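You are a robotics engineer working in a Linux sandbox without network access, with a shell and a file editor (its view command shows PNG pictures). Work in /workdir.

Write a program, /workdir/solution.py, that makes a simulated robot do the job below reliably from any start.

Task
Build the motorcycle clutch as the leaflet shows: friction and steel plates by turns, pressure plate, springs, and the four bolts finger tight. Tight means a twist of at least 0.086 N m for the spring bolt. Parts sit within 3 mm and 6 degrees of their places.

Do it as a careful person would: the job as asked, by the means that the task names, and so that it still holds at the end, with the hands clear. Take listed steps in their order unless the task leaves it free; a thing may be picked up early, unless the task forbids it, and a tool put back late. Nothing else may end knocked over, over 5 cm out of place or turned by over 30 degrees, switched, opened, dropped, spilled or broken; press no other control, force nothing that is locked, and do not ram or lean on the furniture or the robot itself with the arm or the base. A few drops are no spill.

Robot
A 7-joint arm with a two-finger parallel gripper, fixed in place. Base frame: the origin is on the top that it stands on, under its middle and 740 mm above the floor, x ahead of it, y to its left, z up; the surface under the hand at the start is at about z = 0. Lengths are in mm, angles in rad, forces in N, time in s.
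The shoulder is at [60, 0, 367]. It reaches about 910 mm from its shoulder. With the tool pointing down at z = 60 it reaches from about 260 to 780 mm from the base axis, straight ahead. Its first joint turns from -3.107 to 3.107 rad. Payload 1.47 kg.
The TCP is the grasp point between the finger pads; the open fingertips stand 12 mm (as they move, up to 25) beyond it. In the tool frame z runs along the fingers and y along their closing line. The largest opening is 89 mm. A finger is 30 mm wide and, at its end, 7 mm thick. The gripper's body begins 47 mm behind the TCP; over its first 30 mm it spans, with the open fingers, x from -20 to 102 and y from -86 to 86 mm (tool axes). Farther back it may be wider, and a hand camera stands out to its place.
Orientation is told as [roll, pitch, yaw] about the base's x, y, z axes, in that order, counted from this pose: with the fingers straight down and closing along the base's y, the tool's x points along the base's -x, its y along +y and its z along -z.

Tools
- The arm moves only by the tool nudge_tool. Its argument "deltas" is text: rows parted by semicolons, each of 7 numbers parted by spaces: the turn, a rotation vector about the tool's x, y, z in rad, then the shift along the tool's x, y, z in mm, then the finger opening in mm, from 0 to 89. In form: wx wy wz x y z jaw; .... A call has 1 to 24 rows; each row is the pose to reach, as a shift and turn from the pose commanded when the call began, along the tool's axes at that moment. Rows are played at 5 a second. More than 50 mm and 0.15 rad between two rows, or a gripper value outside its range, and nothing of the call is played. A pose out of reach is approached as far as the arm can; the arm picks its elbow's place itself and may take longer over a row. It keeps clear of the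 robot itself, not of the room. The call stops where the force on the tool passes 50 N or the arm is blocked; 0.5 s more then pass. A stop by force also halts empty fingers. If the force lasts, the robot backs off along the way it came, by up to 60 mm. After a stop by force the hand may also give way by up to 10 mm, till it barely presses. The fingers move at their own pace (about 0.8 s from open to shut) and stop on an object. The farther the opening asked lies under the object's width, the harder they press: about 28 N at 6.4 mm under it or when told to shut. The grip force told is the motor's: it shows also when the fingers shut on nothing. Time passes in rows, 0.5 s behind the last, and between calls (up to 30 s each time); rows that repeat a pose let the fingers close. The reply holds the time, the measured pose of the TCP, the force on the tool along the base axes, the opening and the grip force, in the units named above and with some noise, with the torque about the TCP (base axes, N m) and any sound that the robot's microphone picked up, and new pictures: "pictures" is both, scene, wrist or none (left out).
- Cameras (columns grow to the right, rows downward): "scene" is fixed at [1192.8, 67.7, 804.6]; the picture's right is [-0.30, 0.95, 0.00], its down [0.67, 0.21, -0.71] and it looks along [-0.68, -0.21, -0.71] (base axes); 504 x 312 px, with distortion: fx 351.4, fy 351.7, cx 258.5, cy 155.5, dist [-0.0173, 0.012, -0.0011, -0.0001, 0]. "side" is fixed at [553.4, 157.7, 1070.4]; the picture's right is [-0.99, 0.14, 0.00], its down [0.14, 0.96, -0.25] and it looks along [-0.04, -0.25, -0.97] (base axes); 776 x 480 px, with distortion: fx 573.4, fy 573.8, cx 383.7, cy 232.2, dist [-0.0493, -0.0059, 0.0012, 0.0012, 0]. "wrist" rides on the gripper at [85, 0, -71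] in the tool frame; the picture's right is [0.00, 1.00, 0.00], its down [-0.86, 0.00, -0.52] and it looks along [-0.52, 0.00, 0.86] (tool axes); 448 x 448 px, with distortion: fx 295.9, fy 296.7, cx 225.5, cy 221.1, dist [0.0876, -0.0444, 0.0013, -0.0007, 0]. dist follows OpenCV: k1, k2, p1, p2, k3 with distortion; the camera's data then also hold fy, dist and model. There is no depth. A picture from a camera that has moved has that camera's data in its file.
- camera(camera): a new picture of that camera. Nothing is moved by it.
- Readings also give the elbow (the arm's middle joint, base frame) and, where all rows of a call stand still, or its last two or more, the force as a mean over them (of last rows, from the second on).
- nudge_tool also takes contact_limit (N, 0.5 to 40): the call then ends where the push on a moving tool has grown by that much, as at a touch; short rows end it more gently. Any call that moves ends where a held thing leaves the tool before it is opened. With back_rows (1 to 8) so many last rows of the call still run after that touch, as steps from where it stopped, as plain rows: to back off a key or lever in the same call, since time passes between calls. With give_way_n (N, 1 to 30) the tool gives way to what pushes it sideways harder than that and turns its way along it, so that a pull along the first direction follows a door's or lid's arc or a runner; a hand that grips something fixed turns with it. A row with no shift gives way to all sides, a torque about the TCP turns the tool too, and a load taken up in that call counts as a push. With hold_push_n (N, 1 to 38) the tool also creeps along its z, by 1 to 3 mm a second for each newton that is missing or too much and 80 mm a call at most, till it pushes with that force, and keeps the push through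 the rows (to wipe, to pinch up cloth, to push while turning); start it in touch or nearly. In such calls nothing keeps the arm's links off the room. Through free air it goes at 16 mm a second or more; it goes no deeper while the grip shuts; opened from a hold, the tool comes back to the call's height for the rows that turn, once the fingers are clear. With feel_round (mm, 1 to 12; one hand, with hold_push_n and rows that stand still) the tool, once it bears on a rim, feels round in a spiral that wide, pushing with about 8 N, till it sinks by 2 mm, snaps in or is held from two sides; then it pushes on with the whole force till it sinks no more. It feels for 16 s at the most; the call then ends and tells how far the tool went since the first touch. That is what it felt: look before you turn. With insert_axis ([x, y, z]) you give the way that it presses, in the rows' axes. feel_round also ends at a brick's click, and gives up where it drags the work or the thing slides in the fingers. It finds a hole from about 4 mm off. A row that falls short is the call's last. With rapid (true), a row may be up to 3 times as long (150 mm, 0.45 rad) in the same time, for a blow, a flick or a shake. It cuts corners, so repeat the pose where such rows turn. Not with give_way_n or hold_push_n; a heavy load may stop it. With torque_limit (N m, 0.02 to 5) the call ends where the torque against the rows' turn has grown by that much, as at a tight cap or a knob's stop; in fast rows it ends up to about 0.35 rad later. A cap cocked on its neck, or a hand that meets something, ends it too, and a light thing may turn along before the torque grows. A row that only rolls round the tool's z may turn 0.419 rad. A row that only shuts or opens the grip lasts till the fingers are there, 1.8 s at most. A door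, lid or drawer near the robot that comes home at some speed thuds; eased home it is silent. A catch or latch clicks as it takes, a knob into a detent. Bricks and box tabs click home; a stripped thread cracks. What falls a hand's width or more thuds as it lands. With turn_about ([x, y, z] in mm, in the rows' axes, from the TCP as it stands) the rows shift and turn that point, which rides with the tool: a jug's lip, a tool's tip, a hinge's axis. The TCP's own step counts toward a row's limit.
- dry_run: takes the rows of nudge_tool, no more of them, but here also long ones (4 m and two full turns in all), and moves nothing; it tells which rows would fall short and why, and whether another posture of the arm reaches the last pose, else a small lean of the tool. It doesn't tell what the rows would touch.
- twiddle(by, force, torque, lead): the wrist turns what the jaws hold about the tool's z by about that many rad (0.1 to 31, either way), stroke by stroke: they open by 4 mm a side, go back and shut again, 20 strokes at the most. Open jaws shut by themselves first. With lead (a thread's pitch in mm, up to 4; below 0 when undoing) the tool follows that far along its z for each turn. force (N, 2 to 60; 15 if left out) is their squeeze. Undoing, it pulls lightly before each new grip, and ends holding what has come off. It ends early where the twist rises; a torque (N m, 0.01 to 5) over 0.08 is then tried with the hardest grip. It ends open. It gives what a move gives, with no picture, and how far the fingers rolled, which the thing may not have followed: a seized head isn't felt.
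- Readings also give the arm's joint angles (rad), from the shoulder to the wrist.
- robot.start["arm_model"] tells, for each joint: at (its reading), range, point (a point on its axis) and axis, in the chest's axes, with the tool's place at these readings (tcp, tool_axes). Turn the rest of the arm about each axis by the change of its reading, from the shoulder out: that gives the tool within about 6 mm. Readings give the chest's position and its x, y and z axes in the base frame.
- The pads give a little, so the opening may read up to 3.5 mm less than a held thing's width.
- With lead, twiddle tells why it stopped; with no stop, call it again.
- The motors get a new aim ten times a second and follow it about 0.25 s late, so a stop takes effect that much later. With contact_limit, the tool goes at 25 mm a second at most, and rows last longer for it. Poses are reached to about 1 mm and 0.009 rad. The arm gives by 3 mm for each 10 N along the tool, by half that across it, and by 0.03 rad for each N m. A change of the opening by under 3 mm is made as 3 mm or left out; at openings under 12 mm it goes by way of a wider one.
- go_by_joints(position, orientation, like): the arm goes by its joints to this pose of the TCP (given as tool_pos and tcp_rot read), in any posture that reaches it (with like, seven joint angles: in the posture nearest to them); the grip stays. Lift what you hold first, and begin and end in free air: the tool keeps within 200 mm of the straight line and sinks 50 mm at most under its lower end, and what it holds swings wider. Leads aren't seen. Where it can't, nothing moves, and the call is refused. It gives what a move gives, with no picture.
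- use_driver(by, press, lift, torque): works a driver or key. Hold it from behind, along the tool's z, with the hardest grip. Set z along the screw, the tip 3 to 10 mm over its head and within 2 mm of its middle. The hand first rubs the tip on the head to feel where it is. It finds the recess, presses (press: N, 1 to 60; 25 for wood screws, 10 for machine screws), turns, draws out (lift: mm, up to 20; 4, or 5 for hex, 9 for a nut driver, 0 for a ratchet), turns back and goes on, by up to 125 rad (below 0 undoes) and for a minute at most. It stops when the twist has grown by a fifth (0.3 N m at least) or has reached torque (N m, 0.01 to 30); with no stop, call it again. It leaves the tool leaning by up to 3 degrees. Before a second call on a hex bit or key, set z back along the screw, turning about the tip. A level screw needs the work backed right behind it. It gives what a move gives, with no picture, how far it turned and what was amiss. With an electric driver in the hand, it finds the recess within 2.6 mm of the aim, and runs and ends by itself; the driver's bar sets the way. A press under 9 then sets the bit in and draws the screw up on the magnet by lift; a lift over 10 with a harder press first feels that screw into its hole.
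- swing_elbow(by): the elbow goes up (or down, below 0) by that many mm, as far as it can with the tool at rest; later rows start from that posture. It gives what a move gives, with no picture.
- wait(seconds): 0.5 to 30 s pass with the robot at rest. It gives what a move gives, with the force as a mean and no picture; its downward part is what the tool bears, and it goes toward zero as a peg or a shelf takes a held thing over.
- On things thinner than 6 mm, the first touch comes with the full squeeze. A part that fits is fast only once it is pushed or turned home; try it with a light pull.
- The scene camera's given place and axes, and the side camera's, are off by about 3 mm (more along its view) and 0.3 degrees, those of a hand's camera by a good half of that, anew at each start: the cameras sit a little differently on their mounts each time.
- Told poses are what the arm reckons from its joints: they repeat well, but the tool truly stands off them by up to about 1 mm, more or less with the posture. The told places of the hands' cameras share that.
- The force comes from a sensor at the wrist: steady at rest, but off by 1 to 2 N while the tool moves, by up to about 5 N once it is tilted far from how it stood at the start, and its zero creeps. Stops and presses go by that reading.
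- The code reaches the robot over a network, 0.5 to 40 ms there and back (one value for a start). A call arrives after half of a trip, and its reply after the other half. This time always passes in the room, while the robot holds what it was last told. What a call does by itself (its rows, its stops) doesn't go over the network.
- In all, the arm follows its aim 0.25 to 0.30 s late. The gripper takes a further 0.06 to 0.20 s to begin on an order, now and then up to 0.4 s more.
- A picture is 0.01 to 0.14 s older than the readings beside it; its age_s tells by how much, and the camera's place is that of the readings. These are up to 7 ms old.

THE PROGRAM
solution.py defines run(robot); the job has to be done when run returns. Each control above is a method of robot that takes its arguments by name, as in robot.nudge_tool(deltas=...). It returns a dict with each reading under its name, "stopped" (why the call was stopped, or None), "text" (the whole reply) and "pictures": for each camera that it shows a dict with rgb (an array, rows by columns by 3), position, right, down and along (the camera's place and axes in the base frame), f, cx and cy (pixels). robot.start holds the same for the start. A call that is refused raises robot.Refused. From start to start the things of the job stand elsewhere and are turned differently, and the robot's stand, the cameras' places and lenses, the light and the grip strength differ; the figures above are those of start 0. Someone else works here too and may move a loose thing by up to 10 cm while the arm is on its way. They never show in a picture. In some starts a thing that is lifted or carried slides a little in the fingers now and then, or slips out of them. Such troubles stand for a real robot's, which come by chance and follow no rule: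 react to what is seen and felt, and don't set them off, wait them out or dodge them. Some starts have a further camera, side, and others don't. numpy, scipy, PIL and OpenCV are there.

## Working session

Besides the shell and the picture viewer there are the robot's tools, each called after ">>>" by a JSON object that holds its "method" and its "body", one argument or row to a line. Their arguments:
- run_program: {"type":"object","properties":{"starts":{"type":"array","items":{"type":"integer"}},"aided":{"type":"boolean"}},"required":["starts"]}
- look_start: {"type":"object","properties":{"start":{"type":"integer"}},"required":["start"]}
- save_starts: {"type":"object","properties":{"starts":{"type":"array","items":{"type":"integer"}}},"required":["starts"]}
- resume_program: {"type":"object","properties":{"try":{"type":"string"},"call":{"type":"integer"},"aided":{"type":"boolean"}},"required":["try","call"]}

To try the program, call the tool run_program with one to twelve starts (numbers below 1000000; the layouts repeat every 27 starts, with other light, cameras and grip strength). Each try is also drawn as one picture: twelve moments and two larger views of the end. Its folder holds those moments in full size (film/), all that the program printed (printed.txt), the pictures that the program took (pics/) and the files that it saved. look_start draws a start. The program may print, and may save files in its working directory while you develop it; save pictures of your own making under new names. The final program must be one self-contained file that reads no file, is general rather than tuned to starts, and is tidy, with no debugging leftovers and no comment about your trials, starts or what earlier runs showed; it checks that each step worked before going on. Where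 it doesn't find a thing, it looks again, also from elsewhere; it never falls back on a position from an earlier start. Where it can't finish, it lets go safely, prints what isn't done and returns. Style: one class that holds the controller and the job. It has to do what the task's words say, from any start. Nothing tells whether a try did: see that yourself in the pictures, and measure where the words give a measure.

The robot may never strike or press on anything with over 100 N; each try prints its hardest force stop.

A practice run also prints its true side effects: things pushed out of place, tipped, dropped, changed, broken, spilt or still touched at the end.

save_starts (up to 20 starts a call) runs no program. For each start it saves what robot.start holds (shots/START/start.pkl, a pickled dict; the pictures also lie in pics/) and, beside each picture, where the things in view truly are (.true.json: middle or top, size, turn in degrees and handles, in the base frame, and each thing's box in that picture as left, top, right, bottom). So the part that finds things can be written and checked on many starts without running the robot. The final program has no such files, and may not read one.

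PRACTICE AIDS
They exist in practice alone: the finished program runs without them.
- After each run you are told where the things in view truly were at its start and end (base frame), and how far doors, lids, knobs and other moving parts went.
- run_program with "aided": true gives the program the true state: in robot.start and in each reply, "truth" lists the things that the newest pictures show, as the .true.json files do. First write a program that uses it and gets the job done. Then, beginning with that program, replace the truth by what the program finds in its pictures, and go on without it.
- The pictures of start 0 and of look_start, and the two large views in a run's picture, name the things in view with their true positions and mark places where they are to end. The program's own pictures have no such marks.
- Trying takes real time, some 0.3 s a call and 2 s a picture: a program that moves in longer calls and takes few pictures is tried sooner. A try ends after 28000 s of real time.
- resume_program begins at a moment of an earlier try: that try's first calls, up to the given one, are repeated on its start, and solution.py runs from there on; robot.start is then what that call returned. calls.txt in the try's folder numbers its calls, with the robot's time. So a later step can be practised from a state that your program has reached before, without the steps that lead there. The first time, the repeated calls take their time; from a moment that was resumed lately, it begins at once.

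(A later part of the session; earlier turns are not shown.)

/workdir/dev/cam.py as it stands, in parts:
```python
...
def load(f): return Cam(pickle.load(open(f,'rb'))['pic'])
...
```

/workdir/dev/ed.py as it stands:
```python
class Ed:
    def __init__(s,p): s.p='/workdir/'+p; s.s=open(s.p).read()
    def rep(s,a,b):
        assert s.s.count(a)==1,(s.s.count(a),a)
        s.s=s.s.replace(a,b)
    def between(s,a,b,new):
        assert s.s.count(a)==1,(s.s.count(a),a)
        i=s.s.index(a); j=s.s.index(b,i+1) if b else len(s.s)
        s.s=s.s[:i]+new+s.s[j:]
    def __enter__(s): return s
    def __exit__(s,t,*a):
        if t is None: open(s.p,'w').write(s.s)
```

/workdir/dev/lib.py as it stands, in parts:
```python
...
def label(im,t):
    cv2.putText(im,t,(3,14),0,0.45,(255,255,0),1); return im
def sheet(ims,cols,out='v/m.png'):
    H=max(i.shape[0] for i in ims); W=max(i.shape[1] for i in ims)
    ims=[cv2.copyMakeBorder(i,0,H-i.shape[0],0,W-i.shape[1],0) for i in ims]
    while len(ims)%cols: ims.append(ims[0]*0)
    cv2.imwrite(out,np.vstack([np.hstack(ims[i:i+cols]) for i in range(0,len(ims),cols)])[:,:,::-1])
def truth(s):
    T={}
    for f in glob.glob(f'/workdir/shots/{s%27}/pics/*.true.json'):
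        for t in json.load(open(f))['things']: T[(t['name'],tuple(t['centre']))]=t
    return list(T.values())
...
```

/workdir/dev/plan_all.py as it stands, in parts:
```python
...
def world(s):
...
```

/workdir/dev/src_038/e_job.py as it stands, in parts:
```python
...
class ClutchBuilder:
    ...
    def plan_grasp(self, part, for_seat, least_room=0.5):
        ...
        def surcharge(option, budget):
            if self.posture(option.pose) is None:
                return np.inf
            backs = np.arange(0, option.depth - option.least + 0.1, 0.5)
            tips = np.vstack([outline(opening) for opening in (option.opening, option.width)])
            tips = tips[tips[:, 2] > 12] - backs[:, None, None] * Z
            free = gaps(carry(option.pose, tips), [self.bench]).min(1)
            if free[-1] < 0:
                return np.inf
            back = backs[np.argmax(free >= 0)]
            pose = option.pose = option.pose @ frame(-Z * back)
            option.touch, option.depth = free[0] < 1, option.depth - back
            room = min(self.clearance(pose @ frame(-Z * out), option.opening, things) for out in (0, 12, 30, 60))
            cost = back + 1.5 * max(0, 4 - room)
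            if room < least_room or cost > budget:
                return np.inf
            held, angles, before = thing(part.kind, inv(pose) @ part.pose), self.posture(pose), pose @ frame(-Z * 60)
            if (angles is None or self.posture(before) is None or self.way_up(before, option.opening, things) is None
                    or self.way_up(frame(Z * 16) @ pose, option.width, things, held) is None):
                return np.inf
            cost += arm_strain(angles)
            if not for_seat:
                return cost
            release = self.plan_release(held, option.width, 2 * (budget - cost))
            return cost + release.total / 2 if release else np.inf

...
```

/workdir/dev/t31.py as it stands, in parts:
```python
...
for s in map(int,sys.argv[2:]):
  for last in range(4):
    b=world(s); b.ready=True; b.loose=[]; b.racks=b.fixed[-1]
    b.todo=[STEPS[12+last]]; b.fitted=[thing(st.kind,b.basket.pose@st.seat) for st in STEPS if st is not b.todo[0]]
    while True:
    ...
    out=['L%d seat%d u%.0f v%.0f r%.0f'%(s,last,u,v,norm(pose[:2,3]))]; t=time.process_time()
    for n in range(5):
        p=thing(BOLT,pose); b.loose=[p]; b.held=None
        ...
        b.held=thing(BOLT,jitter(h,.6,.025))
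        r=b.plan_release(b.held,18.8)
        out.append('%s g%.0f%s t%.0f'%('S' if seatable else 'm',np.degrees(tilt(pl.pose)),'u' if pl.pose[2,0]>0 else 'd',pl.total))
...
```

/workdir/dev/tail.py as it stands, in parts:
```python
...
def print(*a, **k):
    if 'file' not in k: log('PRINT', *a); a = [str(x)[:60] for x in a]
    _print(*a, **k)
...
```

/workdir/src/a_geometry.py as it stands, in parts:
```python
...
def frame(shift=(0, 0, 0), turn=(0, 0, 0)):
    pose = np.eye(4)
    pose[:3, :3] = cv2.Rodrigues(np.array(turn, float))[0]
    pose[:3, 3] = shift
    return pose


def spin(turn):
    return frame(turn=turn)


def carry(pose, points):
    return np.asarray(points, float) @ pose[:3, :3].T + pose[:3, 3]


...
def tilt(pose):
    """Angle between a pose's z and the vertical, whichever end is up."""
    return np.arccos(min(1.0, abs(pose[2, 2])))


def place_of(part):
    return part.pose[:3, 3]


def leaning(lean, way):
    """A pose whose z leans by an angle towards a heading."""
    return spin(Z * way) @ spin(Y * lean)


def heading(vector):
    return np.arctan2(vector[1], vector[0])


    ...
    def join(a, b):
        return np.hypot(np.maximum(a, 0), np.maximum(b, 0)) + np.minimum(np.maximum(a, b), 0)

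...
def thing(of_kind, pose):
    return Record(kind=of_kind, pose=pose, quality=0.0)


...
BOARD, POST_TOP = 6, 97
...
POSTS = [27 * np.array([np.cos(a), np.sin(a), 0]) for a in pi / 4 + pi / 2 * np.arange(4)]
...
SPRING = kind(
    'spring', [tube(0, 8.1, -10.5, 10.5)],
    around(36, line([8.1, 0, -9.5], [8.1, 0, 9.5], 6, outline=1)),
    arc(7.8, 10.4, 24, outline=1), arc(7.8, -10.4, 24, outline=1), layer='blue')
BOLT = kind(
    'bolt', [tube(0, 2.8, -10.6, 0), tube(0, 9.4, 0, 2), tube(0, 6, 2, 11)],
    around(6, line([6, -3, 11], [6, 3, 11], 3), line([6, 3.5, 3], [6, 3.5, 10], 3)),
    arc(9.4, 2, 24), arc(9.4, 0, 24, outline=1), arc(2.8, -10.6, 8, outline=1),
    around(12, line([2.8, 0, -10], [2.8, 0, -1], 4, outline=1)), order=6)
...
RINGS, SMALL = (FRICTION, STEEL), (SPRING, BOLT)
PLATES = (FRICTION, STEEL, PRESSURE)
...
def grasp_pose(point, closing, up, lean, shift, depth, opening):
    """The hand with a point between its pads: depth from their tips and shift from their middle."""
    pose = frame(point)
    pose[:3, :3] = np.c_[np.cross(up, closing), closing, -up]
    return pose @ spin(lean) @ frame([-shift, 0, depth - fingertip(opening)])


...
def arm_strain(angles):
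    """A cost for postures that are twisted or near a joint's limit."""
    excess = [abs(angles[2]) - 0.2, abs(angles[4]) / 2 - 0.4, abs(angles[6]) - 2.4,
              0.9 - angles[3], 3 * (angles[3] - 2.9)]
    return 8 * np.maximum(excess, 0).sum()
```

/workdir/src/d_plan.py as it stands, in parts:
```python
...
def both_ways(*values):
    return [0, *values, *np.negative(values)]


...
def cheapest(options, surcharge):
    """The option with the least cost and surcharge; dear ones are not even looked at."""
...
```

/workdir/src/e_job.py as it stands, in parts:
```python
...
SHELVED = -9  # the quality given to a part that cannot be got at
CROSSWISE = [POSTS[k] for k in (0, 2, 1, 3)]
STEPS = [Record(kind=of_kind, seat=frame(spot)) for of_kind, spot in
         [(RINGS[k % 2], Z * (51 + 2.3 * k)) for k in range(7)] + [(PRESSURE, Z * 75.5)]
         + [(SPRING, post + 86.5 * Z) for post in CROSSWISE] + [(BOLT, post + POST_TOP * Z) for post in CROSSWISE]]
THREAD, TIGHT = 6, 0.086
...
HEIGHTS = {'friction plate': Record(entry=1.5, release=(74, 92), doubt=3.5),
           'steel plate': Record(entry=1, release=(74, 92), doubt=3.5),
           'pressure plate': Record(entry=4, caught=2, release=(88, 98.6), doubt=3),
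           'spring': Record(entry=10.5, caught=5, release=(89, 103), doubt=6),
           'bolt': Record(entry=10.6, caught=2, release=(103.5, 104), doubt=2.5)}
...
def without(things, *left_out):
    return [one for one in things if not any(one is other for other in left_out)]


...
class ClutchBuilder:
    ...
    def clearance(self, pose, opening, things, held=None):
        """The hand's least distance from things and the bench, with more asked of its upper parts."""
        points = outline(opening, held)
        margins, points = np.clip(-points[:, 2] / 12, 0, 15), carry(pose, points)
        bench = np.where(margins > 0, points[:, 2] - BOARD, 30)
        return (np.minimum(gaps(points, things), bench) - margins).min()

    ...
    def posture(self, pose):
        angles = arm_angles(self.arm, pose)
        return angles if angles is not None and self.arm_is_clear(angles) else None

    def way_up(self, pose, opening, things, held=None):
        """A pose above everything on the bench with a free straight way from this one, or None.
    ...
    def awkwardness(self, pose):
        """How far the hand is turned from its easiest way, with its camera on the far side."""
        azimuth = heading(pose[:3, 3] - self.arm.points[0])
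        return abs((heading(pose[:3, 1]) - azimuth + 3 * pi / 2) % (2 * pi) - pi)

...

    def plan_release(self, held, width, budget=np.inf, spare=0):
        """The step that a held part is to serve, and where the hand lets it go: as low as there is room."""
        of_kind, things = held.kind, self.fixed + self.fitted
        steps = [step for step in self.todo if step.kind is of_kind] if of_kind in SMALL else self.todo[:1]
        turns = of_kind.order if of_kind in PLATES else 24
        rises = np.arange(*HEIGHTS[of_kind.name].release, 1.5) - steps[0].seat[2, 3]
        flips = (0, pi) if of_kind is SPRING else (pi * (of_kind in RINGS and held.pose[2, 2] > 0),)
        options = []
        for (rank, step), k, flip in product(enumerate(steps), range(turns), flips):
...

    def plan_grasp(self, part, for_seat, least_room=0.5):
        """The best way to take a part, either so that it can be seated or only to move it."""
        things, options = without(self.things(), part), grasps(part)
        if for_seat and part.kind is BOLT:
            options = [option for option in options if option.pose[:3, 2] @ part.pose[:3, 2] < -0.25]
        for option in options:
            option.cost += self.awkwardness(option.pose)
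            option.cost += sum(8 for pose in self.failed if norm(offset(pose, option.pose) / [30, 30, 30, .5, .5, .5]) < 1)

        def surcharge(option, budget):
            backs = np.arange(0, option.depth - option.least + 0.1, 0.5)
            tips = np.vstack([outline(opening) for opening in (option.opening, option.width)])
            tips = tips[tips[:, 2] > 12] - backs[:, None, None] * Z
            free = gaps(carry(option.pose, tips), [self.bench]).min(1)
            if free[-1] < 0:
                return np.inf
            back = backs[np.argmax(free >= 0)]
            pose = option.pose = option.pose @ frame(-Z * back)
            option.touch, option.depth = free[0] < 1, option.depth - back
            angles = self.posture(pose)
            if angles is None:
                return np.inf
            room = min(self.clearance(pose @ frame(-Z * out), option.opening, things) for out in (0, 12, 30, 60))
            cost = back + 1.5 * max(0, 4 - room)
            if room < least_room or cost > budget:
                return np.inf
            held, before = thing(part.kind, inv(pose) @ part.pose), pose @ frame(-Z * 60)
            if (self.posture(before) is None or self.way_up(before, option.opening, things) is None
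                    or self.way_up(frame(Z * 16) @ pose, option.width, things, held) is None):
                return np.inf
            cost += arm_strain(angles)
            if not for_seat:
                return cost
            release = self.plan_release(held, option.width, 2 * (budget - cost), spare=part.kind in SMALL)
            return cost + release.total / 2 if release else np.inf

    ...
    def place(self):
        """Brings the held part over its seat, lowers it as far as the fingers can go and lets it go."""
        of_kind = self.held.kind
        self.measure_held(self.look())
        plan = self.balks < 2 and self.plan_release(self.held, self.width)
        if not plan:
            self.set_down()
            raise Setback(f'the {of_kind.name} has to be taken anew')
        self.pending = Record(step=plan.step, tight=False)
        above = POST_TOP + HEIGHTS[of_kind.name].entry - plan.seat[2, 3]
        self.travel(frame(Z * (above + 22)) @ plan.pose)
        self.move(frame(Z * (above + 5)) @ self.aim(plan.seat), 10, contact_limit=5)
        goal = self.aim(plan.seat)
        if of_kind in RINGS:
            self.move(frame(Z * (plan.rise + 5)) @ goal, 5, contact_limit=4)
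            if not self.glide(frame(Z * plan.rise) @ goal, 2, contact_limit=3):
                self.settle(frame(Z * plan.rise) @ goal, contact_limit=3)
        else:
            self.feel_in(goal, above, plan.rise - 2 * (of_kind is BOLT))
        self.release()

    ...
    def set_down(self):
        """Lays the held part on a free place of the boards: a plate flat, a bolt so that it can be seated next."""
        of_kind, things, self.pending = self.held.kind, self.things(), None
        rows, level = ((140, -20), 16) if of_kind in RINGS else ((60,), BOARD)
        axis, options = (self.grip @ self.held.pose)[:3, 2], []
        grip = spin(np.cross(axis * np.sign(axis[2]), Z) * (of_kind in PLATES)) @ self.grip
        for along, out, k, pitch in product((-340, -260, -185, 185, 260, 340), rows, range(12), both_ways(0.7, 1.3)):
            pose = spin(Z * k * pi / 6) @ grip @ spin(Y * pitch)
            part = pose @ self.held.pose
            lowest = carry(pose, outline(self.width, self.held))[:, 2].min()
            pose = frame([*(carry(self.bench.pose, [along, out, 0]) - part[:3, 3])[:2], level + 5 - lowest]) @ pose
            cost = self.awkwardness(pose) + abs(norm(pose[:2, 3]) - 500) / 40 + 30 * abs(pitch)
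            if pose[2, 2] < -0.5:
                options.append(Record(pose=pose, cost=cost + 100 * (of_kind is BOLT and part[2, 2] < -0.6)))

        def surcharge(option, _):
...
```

View /workdir/v/m.png

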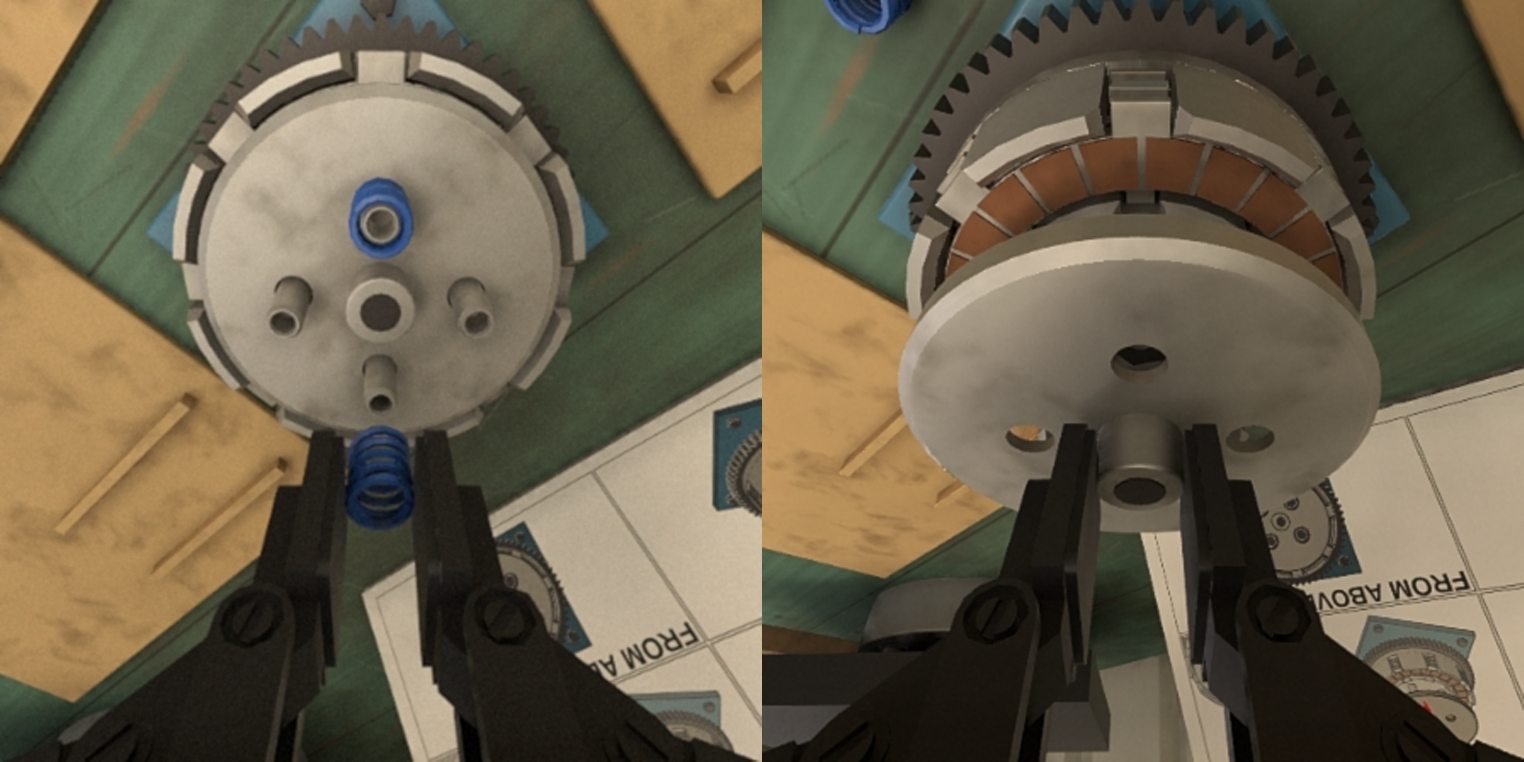

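```bash
cd /workdir; python3 - <<'EOF'
exec(open('/workdir/dev/lib.py').read())
best=[]
for f in glob.glob('runs/039_start7[3-9]/v*.pkl')+glob.glob('runs/039_start8[0-5]/v*.pkl'):
    d=pickle.load(open(f,'rb'))
    th=[p for n,p in d['things'] if n.startswith('leaflet')]
    if not th: continue
    P=d['pic']; ok=True; sc=0
    for u in (0,150):
        c=carry(th[0],[u,-150,50]); w=c-P['position']; r=norm(w)
        x,y=w@P['right']/(w@P['along']),w@P['down']/(w@P['along'])
        ok&=w@P['along']>0 and abs(x)<.65 and -.65<y<.2; sc+=-w@(th[0][:3,1]*.8+Z*.6)/r/r
    best.append((ok*sc,f))
best.sort(reverse=True); print(best[:4])
ims=[cv2.resize(pickle.load(open(f,'rb'))['pic']['rgb'],None,fx=1.7,fy=1.7,interpolation=cv2.INTER_CUBIC) for _,f in best[:2]]
sheet(ims,2)
EOF
```

```text
[(np.float64(0.006879631158951812), 'runs/039_start75/v204.pkl'), (np.float64(0.006368115116901161), 'runs/039_start85/v120.pkl'), (np.float64(0.006298070452635759), 'runs/039_start77/v283.pkl'), (np.float64(0.006223842404888874), 'runs/039_start77/v282.pkl')]
```

View /workdir/v/m.png

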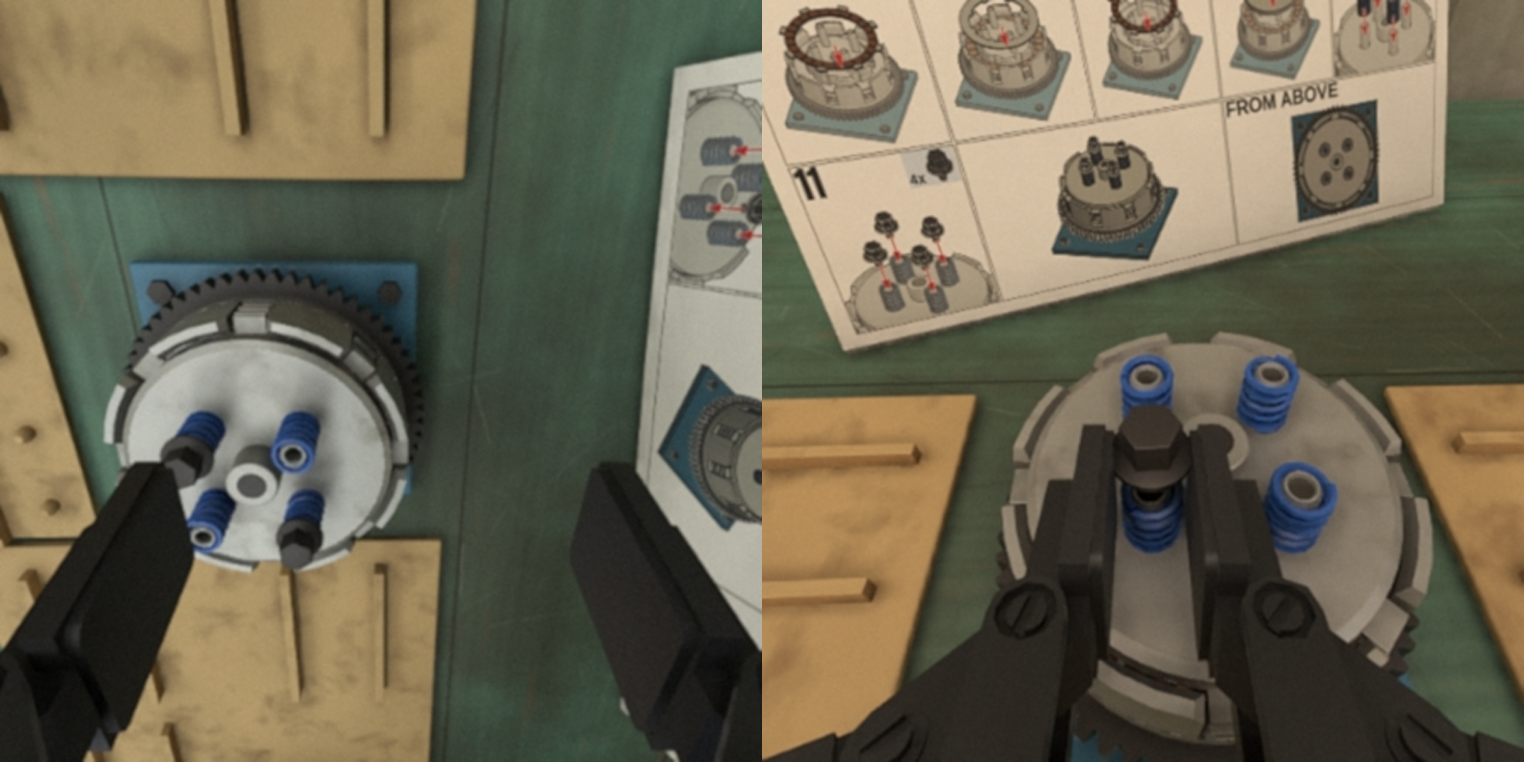

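```bash
cd /workdir; python3 - <<'EOF'
exec(open('/workdir/dev/ed.py').read())
with Ed('src/e_job.py') as e:
    e.between("    def plan_release(self", "    def plan_grasp(self", '''    def open_steps(self, of_kind):
        """The steps that a part may serve; the posts nearest to the robot and the bench's front come last."""
        if of_kind in PLATES:
            return self.todo[:1]
        easy = self.bench.pose[:3, 1] - place_of(self.basket) / norm(place_of(self.basket))
        return sorted((step for step in self.todo if step.kind is of_kind),
                      key=lambda step: (self.basket.pose @ step.seat)[:3, 3] @ easy)

    def plan_release(self, held, width, budget=np.inf, least_room=0.8):
        """The step that a held part is to serve, and where the hand lets it go: as low as there is room."""
        of_kind, things, steps = held.kind, self.fixed + self.fitted, self.open_steps(held.kind)
        turns = of_kind.order if of_kind in PLATES else 24
        rises = np.arange(*HEIGHTS[of_kind.name].release, 1.5) - steps[0].seat[2, 3]
        flips = (0, pi) if of_kind is SPRING else (pi * (of_kind in RINGS and held.pose[2, 2] > 0),)
        options = []
        for (rank, step), k, flip in product(enumerate(steps), range(turns), flips):
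            seat = step.seat @ spin(Z * 2 * pi * k / turns) @ spin(X * flip)
            pose = self.basket.pose @ seat @ inv(held.pose)
            cost = 1.5 * self.awkwardness(pose) + 12 * max(0, tilt(pose) - 0.8) + 3 * rank
            if pose[2, 2] < -0.22 and cost < budget:
                options.append(Record(cost=cost, step=step, seat=seat, pose=pose))

        def surcharge(option, _):
            for rise in rises:
                pose = frame(Z * rise) @ option.pose
                room = min(self.clearance(pose, opening, things) for opening in (width, width + 7))
                if room > least_room:
                    break
            else:
                return np.inf
            angles, option.rise = self.posture(pose), rise
            over = frame(Z * (125 - option.seat[2, 3])) @ option.pose
            if angles is None or self.clearance(over, width, things) < 0.5 or self.way_up(over, width, things) is None:
                return np.inf
            return arm_strain(angles) + (rise - rises[0]) / 3 + max(0, 2.5 - room) * (4 if of_kind is BOLT else 1)

        return cheapest(options, surcharge)

''')
    e.rep(", 2 * (budget - cost), spare=part.kind in SMALL)", ", 2 * (budget - cost))")
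    e.rep("part.pose[:3, 2] < -0.25]", "part.pose[:3, 2] < -0.28]")
    e.rep("""        plan = self.balks < 2 and self.plan_release(self.held, self.width)
        if not plan:
""", """        planner = partial(self.plan_release, self.held, self.width)
        plan = self.balks < 2 and (planner() or of_kind in SMALL and planner(least_room=-0.7))
        if not plan:
""")
    e.rep("""CROSSWISE = [POSTS[k] for k in (0, 2, 1, 3)]
""", "")
    e.rep("[(SPRING, post + 86.5 * Z) for post in CROSSWISE] + [(BOLT, post + POST_TOP * Z) for post in CROSSWISE]]",
          "[(SPRING, post + 86.5 * Z) for post in POSTS] + [(BOLT, post + POST_TOP * Z) for post in POSTS]]")
    e.rep("""        for along, out, k, pitch in product((-340, -260, -185, 185, 260, 340), rows, range(12), both_ways(0.7, 1.3)):
""", """        pitches = both_ways(0.7, 1.3) if of_kind is BOLT and axis[2] < -0.6 else [0]
        for along, out, k, pitch in product((-340, -260, -185, 185, 260, 340), rows, range(12), pitches):
""")
with Ed('src/a_geometry.py') as e:
    e.rep("0.9 - angles[3], 3 * (angles[3] - 2.9)]", "0.9 - angles[3], 3 * (angles[3] - 2.9), 2 * (-1.35 - angles[5])]")
with Ed('dev/t31.py') as e:
    e.rep("  for last in range(4):\n", "  for last in (3,3,2):\n")
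    e.rep("b.todo=[STEPS[12+last]]", "b.todo=[b.open_steps(BOLT)[last]]")
    e.rep("r=b.plan_release(b.held,18.8)", "r=b.plan_release(b.held,18.8) or b.plan_release(b.held,18.8,least_room=-.7)")
    e.rep("for n in range(5)", "for n in range(3)")
EOF
(timeout 570 python3 dev/t31.py 1 1 4 20 22 23 3 5 6 7 9 11 12 14 > /tmp/a.txt 2>&1 &) ; timeout 570 python3 dev/t31.py 2 8 10 13 17 26 0 2 15 16 18 19 21 24 25 > /tmp/b.txt 2>&1; cat /tmp/a.txt /tmp/b.txt
```

```text
L1 seat3 u9 v243 r542 S g46u t12 OK a66 2s
L1 seat3 u-176 v85 r717 S g42u t25 OK a71 1s
L1 seat2 u90 v232 r460 S g53u t26 OK a58 1s
L4 seat3 u-192 v206 r453 S g42u t19 OK a72 2s
L4 seat3 u-247 v193 r407 S g40d t15 OK a73 1s
L4 seat2 u-394 v140 r281 m g0d t1 -> u-184 m g0d t0 -> u-185 m g0d t0 -> u-185 78s
L20 seat3 u-257 v55 r356 S g57u t13 OK a54 2s
L20 seat3 u123 v67 r629 S g42u t20 OK a70 1s
L20 seat2 u-297 v48 r334 S g63u t15 OK a46 2s
L22 seat3 u78 v232 r638 S g42u t22 OK a71 1s
L22 seat3 u-88 v251 r500 S g52u t7 OK a61 2s
L22 seat2 u113 v50 r627 m g6d t1 -> u-184 m g0d t0 -> u-185 m g29d t2 -> u-183 69s
L23 seat3 u89 v-68 r601 NOGRASP 2s
L23 seat3 u137 v207 r724 m g0d t1 -> u-184 S g63u t12 OK a48 26s
L23 seat2 u-275 v51 r289 m g6d t1 -> u-185 m g0d t0 -> u-182 m g29d t2 -> u-184 86s
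L3 seat3 u117 v242 r678 S g63u t9 OK a47 2s
L3 seat3 u-355 v51 r169 m g34d t6 -> u183 S g63u t9 OK a50 21s
L3 seat2 u-260 v85 r270 m g23d t4 -> u-186 m g0d t0 -> u-184 m g29d t2 -> u-188 68s
L5 seat3 u-242 v82 r332 m g0d t3 -> u185 S g46u t8 OK a65 35s
L5 seat3 u-264 v129 r355 S g46u t16 OK a64 1s
L5 seat2 u145 v70 r650 m g0d t1 -> u-184 m g0d t0 -> u-183 m g29d t2 -> u-187 102s
L6 seat3 u-267 v231 r425 S g42u t27 OK a71 1s
L6 seat3 u-170 v247 r499 S g57u t12 OK a55 2s
L8 seat3 u107 v249 r449 S g57u t12 OK a54 2s
L8 seat3 u-145 v234 r693 m g0d t0 -> u-185 S g63u t10 OK a48 26s
L8 seat2 u263 v89 r280 S g42u t23 OK a73 1s
L10 seat3 u-92 v251 r557 S g46u t8 OK a65 1s
L10 seat3 u-384 v203 r378 S g63u t13 OK a50 2s
L10 seat2 u-163 v-77 r311 m g17d t8 -> u-186 m g0d t0 -> u-185 m g29d t2 -> u-188 88s
L13 seat3 u92 v-51 r605 NOGRASP 2s
L13 seat3 u97 v51 r629 m g29d t4 -> u184 S g46u t10 OK a68 18s
L13 seat2 u-194 v78 r372 m g0d t1 -> u-187 m g0d t0 -> u-185 m g29d t2 -> u-183 67s
L17 seat3 u-5 v231 r603 S g40u t14 OK a69 1s
L17 seat3 u-188 v-76 r263 m g34d t11 -> u180 S g63u t9 OK a47 30s
L17 seat2 u98 v88 r593 m g0d t5 -> u185 S g63u t12 OK a47 42s
L26 seat3 u191 v-19 r704 S g52u t9 OK a58 1s
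L26 seat3 u-121 v208 r504 S g46u t14 OK a65 1s
L26 seat2 u-211 v-24 r310 m g6d t4 -> u-187 m g0d t0 -> u-186 m g11d t2 -> u-188 92s
L0 seat3 u130 v208 r727 S g46u t9 OK a66 1s
L0 seat3 u-108 v131 r495 m g0d t4 -> u-182 S g63u t12 OK a47 49s
L0 seat2 u189 v134 r738 m g0d t6 -> u-182 S g53u t24 OK a59 52s
L2 seat3 u96 v154 r668 m g6d t5 -> u-182 S g63u t12 OK a48 49s
L2 seat3 u-281 v234 r485 S g47u t18 OK a66 1s
L2 seat2 u-362 v139 r369 S g46u t24 OK a64 2s
L15 seat3 u-176 v195 r457 S g63u t11 OK a47 2s
L15 seat3 u-364 v144 r299 m g0d t1 -> u186 S g46u t8 OK a67 28s
```

```bash
cd /workdir; cat /tmp/a.txt | tail -5; pkill -f t31.py; cat > dev/t30.py <<'EOF'
exec(open('/workdir/dev/plan_all.py').read().split("if __name__")[0])
for s in map(int,sys.argv[1:]):
  out=[]
  for last in range(3):
    b=world(s); b.ready=True; b.loose=[]; b.racks=b.fixed[-1]
    b.todo=[b.open_steps(BOLT)[last]]; b.fitted=[thing(st.kind,b.basket.pose@st.seat) for st in STEPS if st is not b.todo[0]]
    row=[]
    for al in (31,36.5,42,48,54):
        pose=grasp_pose(Z*1.,Y,Z,-Y*np.radians(al),-9,3,19)
        r=b.plan_release(thing(BOLT,inv(pose)),19)
        row.append(' --' if not r else '%3.0f'%r.total)
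    out.append(''.join(row))
  # where is a steep grasp feasible?
  ok=[]
  for u,v in product((-410,-340,-262,-185,-120,120,185,262,340,410),(-75,-20,60,140,195)):
    n=0
    for k in range(12):
        p=thing(BOLT,b.bench.pose@frame([u,v,15.3])@leaning(1.94,k*pi/6))
        cl=np.cross(p.pose[:3,2],Z); cl/=norm(cl)
        for sg in (1,-1):
          for pt in (1.3,-1.3):
            g=grasp_pose(carry(p.pose,Z),sg*cl,Z,Y*pt,-9,3,19)
            if g[2,0]>0 and g[:3,2]@p.pose[:3,2]<0 and b.clearance(g,25,b.things())>0.5 and b.posture(g) is not None: n+=1
    if n: ok.append('%d,%d:%d'%(u,v,n))
  print(s,'robot',carry(inv(b.bench.pose),[0,0,0])[:2].round(),' | '.join(out),'  ',' '.join(ok),flush=True)
EOF
(python3 dev/t30.py 1 4 20 22 23 3 5 6 7 9 11 12 14 > /tmp/a.txt 2>&1 &) ; python3 dev/t30.py 8 10 13 17 26 0 2 15 16 18 19 21 24 25 > /tmp/b.txt 2>&1; cat /tmp/a.txt /tmp/b.txt
```

```text
L5 seat3 u-242 v82 r332 m g0d t3 -> u185 S g46u t8 OK a65 35s
L5 seat3 u-264 v129 r355 S g46u t16 OK a64 1s
L5 seat2 u145 v70 r650 m g0d t1 -> u-184 m g0d t0 -> u-183 m g29d t2 -> u-187 102s
L6 seat3 u-267 v231 r425 S g42u t27 OK a71 1s
L6 seat3 u-170 v247 r499 S g57u t12 OK a55 2s
1 robot [540. 133.]   0  1  3 -- -- |   6  7 -- -- -- |   0  0  1  3  6    
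4 robot [-510. -117.]   0  0  1  3  6 |   0  0  1  3  6 |   8 -- 14 -- --    
20 robot [-410. -267.]   0  0  1  2  5 |   0  0  1  2  5 |   6  7  8  9 12    
22 robot [-510.  -17.]   0  0  1  2  7 |   0  0  1  2  5 |   8 -- -- -- --    
23 robot [-510. -117.]   0  0  1  3  6 |   0  0  1  3  6 |   8 -- 14 -- --    
3 robot [-510.  -17.]   0  0  1  2  7 |   0  0  1  2  5 |   8 -- -- -- --    
5 robot [-460. -168.]   0  0  1  2  5 |   0  0  1  2  5 |   8 -- 13 -- --    
6 robot [-510. -117.]   0  0  1  3  6 |   0  0  1  3  6 |   8 -- 14 -- --    
7 robot [-410. -217.]   0  0  1  2  5 |   0  0  1  2  5 |   7  8  9 10 13    
9 robot [-460. -217.]   0  0  1  2  5 |   0  0  1  2  5 |   7  8  9 -- --    
11 robot [-510. -117.]   0  0  1  3  6 |   0  0  1  3  6 |   8 -- 14 -- --    
12 robot [-458. -217.]   0  0  1  2  5 |   0  0  1  2  5 |   7  8  9 10 --    
14 robot [-511. -117.]   0  0  1  3  7 |   0  0  1  3  6 |   8 -- 14 -- --    
8 robot [540. 133.]   0  0  1 -- -- |   5  6  9 -- -- |   0  0  1  3  6    
10 robot [-460. -167.]   0  0  1  2  5 |   0  0  1  2  5 |   8 -- 14 -- --    
13 robot [-510. -117.]   0  0  1  3  6 |   0  0  1  3  6 |   8 -- 14 -- --    
17 robot [-410. -217.]   0  0  1  2  5 |   0  0  1  2  5 |   7  8  9 10 13    
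26 robot [-507. -117.]   0  0  1  2  6 |   0  0  1  3  6 |   8 -- 14 -- --    
0 robot [-460. -217.]   0  0  1  2  5 |   0  0  1  2  5 |   7  8  9 -- --    
2 robot [-460. -217.]   0  0  1  2  5 |   0  0  1  2  5 |   7  8  9 -- --    
15 robot [-510. -117.]   0  0  1  3  6 |   0  0  1  3  6 |   8 -- 14 -- --    
16 robot [-510. -117.]   0  0  1  3  6 |   0  0  1  3  6 |   8 -- 14 -- --    
18 robot [-510. -117.]   0  0  1  3  6 |   0  0  1  3  6 |   8 -- 14 -- --    
19 robot [-460. -217.]   0  0  1  2  5 |   0  0  1  2  5 |   7  8  9 -- --    
21 robot [-510. -117.]   0  0  1  3  6 |   0  0  1  3  6 |   8 -- 14 -- --    
24 robot [-460. -217.]   0  0  1  2  5 |   0  0  1  2  5 |   7  8  9 -- --    
25 robot [-510.  -17.]   0  0  1  2  7 |   0  0  1  2  5 |   8 -- -- -- --    
```

```bash
cd /workdir; python3 - <<'EOF'
exec(open('/workdir/dev/ed.py').read())
with Ed('src/e_job.py') as e:
    e.rep('''"""The steps that a part may serve; the posts nearest to the robot and the bench's front come last."""''','''"""The steps that a part may serve; the posts that a slanted hand gets at most easily come last."""''')
    e.rep("easy = self.bench.pose[:3, 1] - place_of(self.basket) / norm(place_of(self.basket))","easy = self.bench.pose[:3, 1] + 0.3 * place_of(self.basket) / norm(place_of(self.basket))")
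    e.rep("+ 3 * rank","+ 6 * rank")
EOF
cat > dev/t32.py <<'EOF'
# offline: whole bolt (and spring) sequence of each layout
exec(open('/workdir/dev/plan_all.py').read().split("if __name__")[0])
rng=np.random.default_rng(int(sys.argv[1]))
def jitter(p,mm,rad): return frame(p[:3,3]+rng.normal(0,mm,3)*[1,1,.3])@spin(rng.normal(0,rad,3))@frame(-p[:3,3])@p
for s in map(int,sys.argv[2:]):
    b=world(s); b.ready=True; b.racks=b.fixed[-1]; b.loose=[p for p in b.loose if p.kind in SMALL]
    for p in b.loose:
        if tilt(p.pose)>1:
            p.pose=frame(place_of(p))@leaning(1.94 if p.kind is BOLT else pi/2,rng.uniform(0,2*pi))
            if p.kind is BOLT: p.pose[2,3]=9.3
    b.todo=list(STEPS[8:]); b.fitted=[thing(st.kind,b.basket.pose@st.seat) for st in STEPS[:8]]
    out=['L%d'%s]; t=time.process_time(); n=0
    while b.todo and n<14:
        n+=1; k=b.todo[0].kind
        c=[p for p in b.loose if p.kind is k]
        if not c: out.append('none'); b.todo=b.todo[1:]; continue
        p=max(c,key=b.urgency); b.held=None
        pl=b.plan_grasp(p,True); seatable=bool(pl); pl=pl or b.plan_grasp(p,False)
        if not pl: out.append('NOGRASP'); break
        b.loose=without(b.loose,p); b.grip=b.hand=pl.pose; b.width=pl.width; h=inv(pl.pose)@p.pose
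        b.held=thing(k,jitter(h,.6,.02))
        r=b.plan_release(b.held,pl.width) or b.plan_release(b.held,pl.width,least_room=-.7)
        ly=tilt(p.pose)>1
        if r:
            rank=[x is r.step for x in b.open_steps(k)].index(True)
            out.append('%s%d%s'%(k.name[0],rank,'(g%.0f a%.0f)'%(np.degrees(tilt(pl.pose)),np.degrees(tilt(r.pose))) if ly else ''))
            b.todo=without(b.todo,r.step); b.fitted.append(thing(k,b.basket.pose@r.step.seat)); continue
        def travel(g): b.hand=g
        b.travel=travel; b.lay=lambda:None
        b.set_down(); laid=b.hand@h
        pose=frame([*(laid[:2,3]+rng.normal(0,2,2)),15.3])@leaning(1.94,heading(laid[:3,2])+rng.normal(0,.06)) if k is BOLT else frame([*laid[:2,3],14.1])@leaning(pi/2,heading(laid[:3,2]))
        b.loose.append(thing(k,pose)); out.append('%sREGRASP%s'%(k.name[0],'!' if seatable else ''))
    print(' '.join(out),'STUCK' if b.todo else '','%.0fs'%(time.process_time()-t),flush=True)
EOF
(timeout 570 python3 dev/t32.py 1 1 4 20 22 23 3 5 6 7 9 11 12 14 > /tmp/a.txt 2>&1 &) ; timeout 570 python3 dev/t32.py 2 8 10 13 17 26 0 2 15 16 18 19 21 24 25 > /tmp/b.txt 2>&1; cat /tmp/a.txt /tmp/b.txt
```

```text
L1 s0 s0 s0 s0 b2(g63 a48) b0 b0 b0  5s
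L4 s0(g34 a56) s0(g63 a26) s0(g29 a61) s0 b2(g46 a66) b0 b0 b0  40s
L20 s0 s0 s0 s0 bREGRASP b1(g63 a47) b0 b0 b0  70s
L8 s0 s0 s0 s0 b0 b0 b0 b0  3s
L10 s1(g46 a44) s1(g29 a61) s0 s0 b0 b0 b0 b0  56s
L13 s0 s0 s0 s0 b0 b0 b0 b0  1s
L17 s0(g34 a55) s0 s0 s0 b0 b0 b0 b0  17s
L26 s0(g31 a61) s0 s0 s0 b0 b0 b0 b0  8s
L0 s1(g46 a45) s0 s0 s0 b0 b0 b0 b0  27s
L2 s0 s0 s0 s0 b0 b0 b0 b0  1s
L15 s0(g29 a60) s0 s0 s0 b0 b0 b0 b0  10s
L16 s0 s0 s0 s0 b0 b0 b0 b0  1s
L18 s0 s0 s0 s0 b0 b0 b0 b0  1s
L19 s0 s0 s0 s0 b0 b0 b0 b0  1s
L21 s0 s0 s0 s0 b0 b0 b0 b0  1s
L24 s0 s0 s0 s0 b0 b0 b0 b0  2s
L25 s0 s0 s0 s0 b0 b0 b0 b0  2s
```

```bash
sleep 200; cat /tmp/a.txt
```

```text
L1 s0 s0 s0 s0 b2(g63 a48) b0 b0 b0  5s
L4 s0(g34 a56) s0(g63 a26) s0(g29 a61) s0 b2(g46 a66) b0 b0 b0  40s
L20 s0 s0 s0 s0 bREGRASP b1(g63 a47) b0 b0 b0  70s
L22 s0(g34 a53) s0(g63 a27) s0 s0 bREGRASP b2(g46 a64) b0 b0 b0  56s
L23 s0 s0 s0 s0 b2(g52 a59) b0 b0 b0  4s
L3 sREGRASP s1(g46 a45) s0 s0 s0 b0 b0 b0 b0  25s
L5 s1(g46 a44) s0 s0 s0 b0 b0 b0 b0  34s
L6 s0 s0 s0 s0 b0 b0 b0 b0  1s
L7 s0 s0 s0 s0 b0 b0 b0 b0  1s
L9 s0 s0 s0 s0 b0 b0 b0 b0  1s
L11 s0(g34 a57) s1(g31 a60) s0 s0 b0 b0 b0 b0  24s
L12 s0 s0 s0 s0 b0 b0 b0 b0  1s
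L14 s0 s0 s0 s0 b0 b0 b0 b0  2s
```

```bash
cd /workdir; python3 - <<'EOF'
exec(open('/workdir/dev/lib.py').read())
for s in range(27):
    print(s,[(round(t['centre'][2]),t['tilt']) for t in truth(s) if 'bolt' in t['name']],[(round(t['centre'][2]),t['tilt']) for t in truth(s) if t['name']=='clutch spring'])
EOF
```

```text
0 [(14, 0), (14, 0), (11, 0), (11, 0)] [(17, 0), (11, 0), (8, 90), (17, 0)]
1 [(14, 0), (9, 111), (11, 0), (11, 0)] [(11, 0), (17, 0), (11, 0), (17, 0)]
2 [(11, 0), (11, 0), (17, 0), (11, 0)] [(11, 0), (17, 0), (11, 0), (17, 0)]
3 [(11, 0), (11, 0), (14, 0), (11, 0)] [(17, 0), (17, 0), (11, 0), (8, 90)]
4 [(17, 0), (11, 0), (9, 111), (11, 0)] [(8, 90), (8, 90), (11, 0), (8, 90)]
5 [(11, 0), (14, 0), (14, 0), (11, 0)] [(8, 90), (17, 0), (17, 0), (11, 0)]
6 [(17, 0), (14, 0), (11, 0), (14, 0)] [(11, 0), (17, 0), (11, 0), (11, 0)]
7 [(11, 0), (11, 0), (14, 0), (11, 0)] [(11, 0), (11, 0), (11, 0), (11, 0)]
8 [(11, 0), (14, 0), (14, 0), (11, 0)] [(11, 0), (17, 0), (11, 0), (11, 0)]
9 [(11, 0), (14, 0), (11, 0), (17, 0)] [(11, 0), (17, 0), (11, 0), (17, 0)]
10 [(11, 0), (11, 0), (11, 0), (14, 0)] [(8, 90), (17, 0), (11, 0), (8, 90)]
11 [(11, 0), (14, 0), (14, 0), (14, 0)] [(8, 90), (11, 0), (11, 0), (8, 90)]
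12 [(14, 0), (11, 0), (11, 0), (11, 0)] [(11, 0), (11, 0), (17, 0), (17, 0)]
13 [(14, 0), (14, 0), (11, 0), (11, 0)] [(17, 0), (11, 0), (17, 0), (17, 0)]
14 [(11, 0), (11, 0), (14, 0), (11, 0)] [(11, 0), (11, 0), (17, 0), (17, 0)]
15 [(11, 0), (14, 0), (14, 0), (11, 0)] [(11, 0), (17, 0), (17, 0), (8, 90)]
16 [(14, 0), (11, 0), (14, 0), (11, 0)] [(11, 0), (17, 0), (17, 0), (17, 0)]
17 [(14, 0), (14, 0), (14, 0), (11, 0)] [(8, 90), (17, 0), (11, 0), (17, 0)]
18 [(14, 0), (11, 0), (11, 0), (11, 0)] [(17, 0), (17, 0), (11, 0), (17, 0)]
19 [(11, 0), (14, 0), (14, 0), (14, 0)] [(11, 0), (11, 0), (17, 0), (11, 0)]
20 [(9, 110), (17, 0), (11, 0), (11, 0)] [(17, 0), (11, 0), (17, 0), (17, 0)]
21 [(14, 0), (14, 0), (11, 0), (11, 0)] [(11, 0), (17, 0), (11, 0), (17, 0)]
22 [(11, 0), (9, 111), (14, 0), (11, 0)] [(17, 0), (8, 90), (8, 90), (11, 0)]
23 [(14, 0), (11, 0), (11, 0), (9, 111)] [(17, 0), (17, 0), (11, 0), (17, 0)]
24 [(14, 0), (11, 0), (11, 0), (11, 0)] [(11, 0), (11, 0), (11, 0), (17, 0)]
25 [(14, 0), (11, 0), (11, 0), (11, 0)] [(11, 0), (11, 0), (17, 0), (11, 0)]
26 [(14, 0), (14, 0), (11, 0), (11, 28)] [(17, 0), (8, 90), (17, 0), (17, 0)]
```

```bash
cd /workdir; dev/lg 039_start77 200 | awk '$1>=349 && $1<=720' | head -50; python3 - <<'EOF'
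exec(open('/workdir/dev/lib.py').read())
ims=[]
for f in sorted(glob.glob('runs/039_start77/v*.pkl')):
    d=pickle.load(open(f,'rb'))
    if 351<d['call']<376 or 519<d['call']<524 or 589<d['call']<594 or 662<d['call']<667:
        T=d['truth']; T=T['things'] if isinstance(T,dict) else T
        print(f[-8:],d['call'],[(t['centre'],t['tilt'],t['yaw']) for t in T if t['name']=='pressure plate'])
        ims.append(label(np.ascontiguousarray(d['pic']['rgb']),f[-8:]))
sheet(ims[:12],4)
EOF
```

```text
 349   514    measure_held pre<194.3 90.3 31.6|y3 t0.1>q0.49 [pre<8.1 0.2 30.3|y-138 t25.9>q0.49 20.30 v83 true-est [-0.3 -0.3  1.4] tilt 0] 
 349   514    plan_release {cost=0.79 step=step seat=<0.0 0.0 75.5|y0 t0.0> pose=<514.5 121.1 106.4|y-135 t25.9> rise=12.50 total=2.20}  
 351   518    * go_by_joints the held thing left the tool; the commanded pose is now the  [511.4, 122.1, 174.9] F [0.1, 0.4, 0.4] w 0.0 
 351   518  place RAISED Setback('the pressure plate slipped out of the fingers')
 351   518  PRINT Setback: the pressure plate slipped out of the fingers.
 359   535  sight_fitted  v86 
 359   535  PRINT Setback: the pressure plate is not in its seat.
 359   535  ===== pressure plate 7
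 371   592  search_for  [pre<511.2 130.3 92.6|y1 t32.4>q0.35] (43s)
 375   608  inspect   
 435   868  search_for  [] (147s)
 435   868  PRINT Setback: no pressure plate is to be seen.
 435   868  ===== pressure plate 7
 495  1126  search_for  [] (140s)
 495  1126  PRINT Setback: no pressure plate is to be seen.
 495  1126  ===== pressure plate 7
 519  1246  search_for  [pre<513.9 132.1 101.7|y90 t24.2>q0.40] (83s)
 523  1264  inspect   
 585  1521  search_for  [] (147s)
 585  1521  PRINT Setback: no pressure plate is to be seen.
 585  1521  ===== pressure plate 7
 589  1537  search_for  [pre<514.7 130.6 96.5|y-180 t22.3>q0.49] (10s)
 593  1553  inspect   
 654  1812  search_for  [] (156s)
 654  1812  PRINT Setback: no pressure plate is to be seen.
 654  1812  ===== pressure plate 7
 662  1852  search_for  [pre<515.1 129.6 95.6|y-266 t26.1>q0.45] (23s)
 666  1868  inspect pre<513.9 132.4 101.9|y-267 t14.4>q0.56  
 666  1868  plan_grasp {cost=0.26 least=-1 depth=0.00 width=22 opening=28 pose=<511.3 138.4 127.6|y-178 t14.4> touch=False total=2.45}  
 676  1881    * nudge_tool stopped in row 6: the force on the tool changed by as much a [511.4, 138.6, 128.6] F [-0.4, 0.7, 2.3] w 28.0 
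 678  1884  pick  [21.10 pre<0.0 0.0 27.5|y88 t1.5>q0.00 [ 0.4  0.3 -0.1  2.2 -0.4  0.6  0.7]] 
 679  1885    measure_held pre<514.3 131.9 117.6|y-268 t10.1>q0.57 [pre<-0.2 -0.0 27.4|y-270 t6.8>q0.57 21.10 v241 true-est [-0.3  0.1  1.4] tilt 10] 
 679  1885    plan_release {cost=0.38 step=step seat=<0.0 0.0 75.5|y90 t0.0> pose=<508.0 118.1 102.9|y-180 t6.8> rise=23.00 total=5.21}  
 683  1888    measure_held pre<510.1 116.8 123.1|y-270 t0.3>q0.52 [pre<-0.2 0.1 27.5|y90 t6.6>q0.52 20.80 v242 true-est [-0.1  0.2  0.9] tilt 0] 
 685  1891    measure_held pre<511.3 116.1 107.1|y-270 t0.0>q0.54 [pre<0.0 -0.1 27.2|y90 t6.5>q0.54 20.80 v243 true-est [-0.3 -0.1  0.9] tilt 0] 
 687  1893    feel_in  <507.7 118.0 126.3|y-180 t6.6> 
 690  1896  place  [<506.5 118.4 158.5|y-180 t6.6> 0 [ 0.3  0.2 -0.   2.4 -0.1  0.5  0.4]] 
 694  1901  sight_fitted pre<510.5 116.6 76.5|y0 t0.3>q0.60 v244 
 694  1901  ===== spring 8
 702  1912  inspect spr<540.7 239.6 18.2|y-87 t0.5>q0.67  
 702  1912  plan_grasp {cost=1.16 least=5 depth=10.00 width=17 opening=23 pose=<540.6 239.8 44.3|y-87 t0.5> touch=False total=1.72}  
 714  1930  pick  [17.30 spr<-0.5 -0.0 26.6|y-0 t0.4>q0.00 [ 0.5  0.7 -0.   1.9  0.   0.5 -1.2]] 
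 715  1930    measure_held spr<540.3 240.0 34.0|y-87 t0.8>q0.32 [spr<0.0 -0.2 27.1|y-0 t0.5>q0.32 17.30 v249 true-est [-0.3  0.  -1. ] tilt 0] 
 715  1930    plan_release {cost=0.03 step=step seat=<19.1 19.1 86.5|y-165 t0.0> pose=<529.7 135.2 113.7|y-165 t0.5> rise=2.50 total=1.33}  
 719  1936    measure_held spr<529.6 136.2 129.9|y-165 t0.1>q0.27 [spr<-0.3 -0.1 26.8|y-0 t0.6>q0.27 17.30 v250 true-est [ 0.4 -0.2 -0.9] tilt 1] 
v084.pkl 355 [([514.0, 133.0, 104.0], 7, -178.0)]
v085.pkl 357 [([514.0, 133.0, 104.0], 7, -178.0)]
v086.pkl 359 [([514.0, 133.0, 104.0], 7, -178.0)]
v087.pkl 361 [([514.0, 133.0, 104.0], 7, -178.0)]
v088.pkl 363 [([514.0, 133.0, 104.0], 7, -178.0)]
v089.pkl 365 [([514.0, 133.0, 104.0], 7, -178.0)]
v090.pkl 367 [([514.0, 133.0, 104.0], 7, -178.0)]
v091.pkl 369 [([514.0, 133.0, 104.0], 7, -178.0)]
v092.pkl 371 [([514.0, 133.0, 104.0], 7, -178.0)]
v093.pkl 373 [([514.0, 133.0, 104.0], 7, -178.0)]
v094.pkl 375 [([514.0, 133.0, 104.0], 7, -178.0)]
v167.pkl 521 [([514.0, 133.0, 104.0], 7, -178.0)]
v168.pkl 523 [([514.0, 133.0, 104.0], 7, -178.0)]
v201.pkl 591 [([514.0, 133.0, 104.0], 7, -178.0)]
v202.pkl 593 [([514.0, 133.0, 104.0], 7, -178.0)]
v237.pkl 664 [([514.0, 133.0, 104.0], 7, -178.0)]
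v238.pkl 666 [([514.0, 133.0, 104.0], 7, -178.0)]
```

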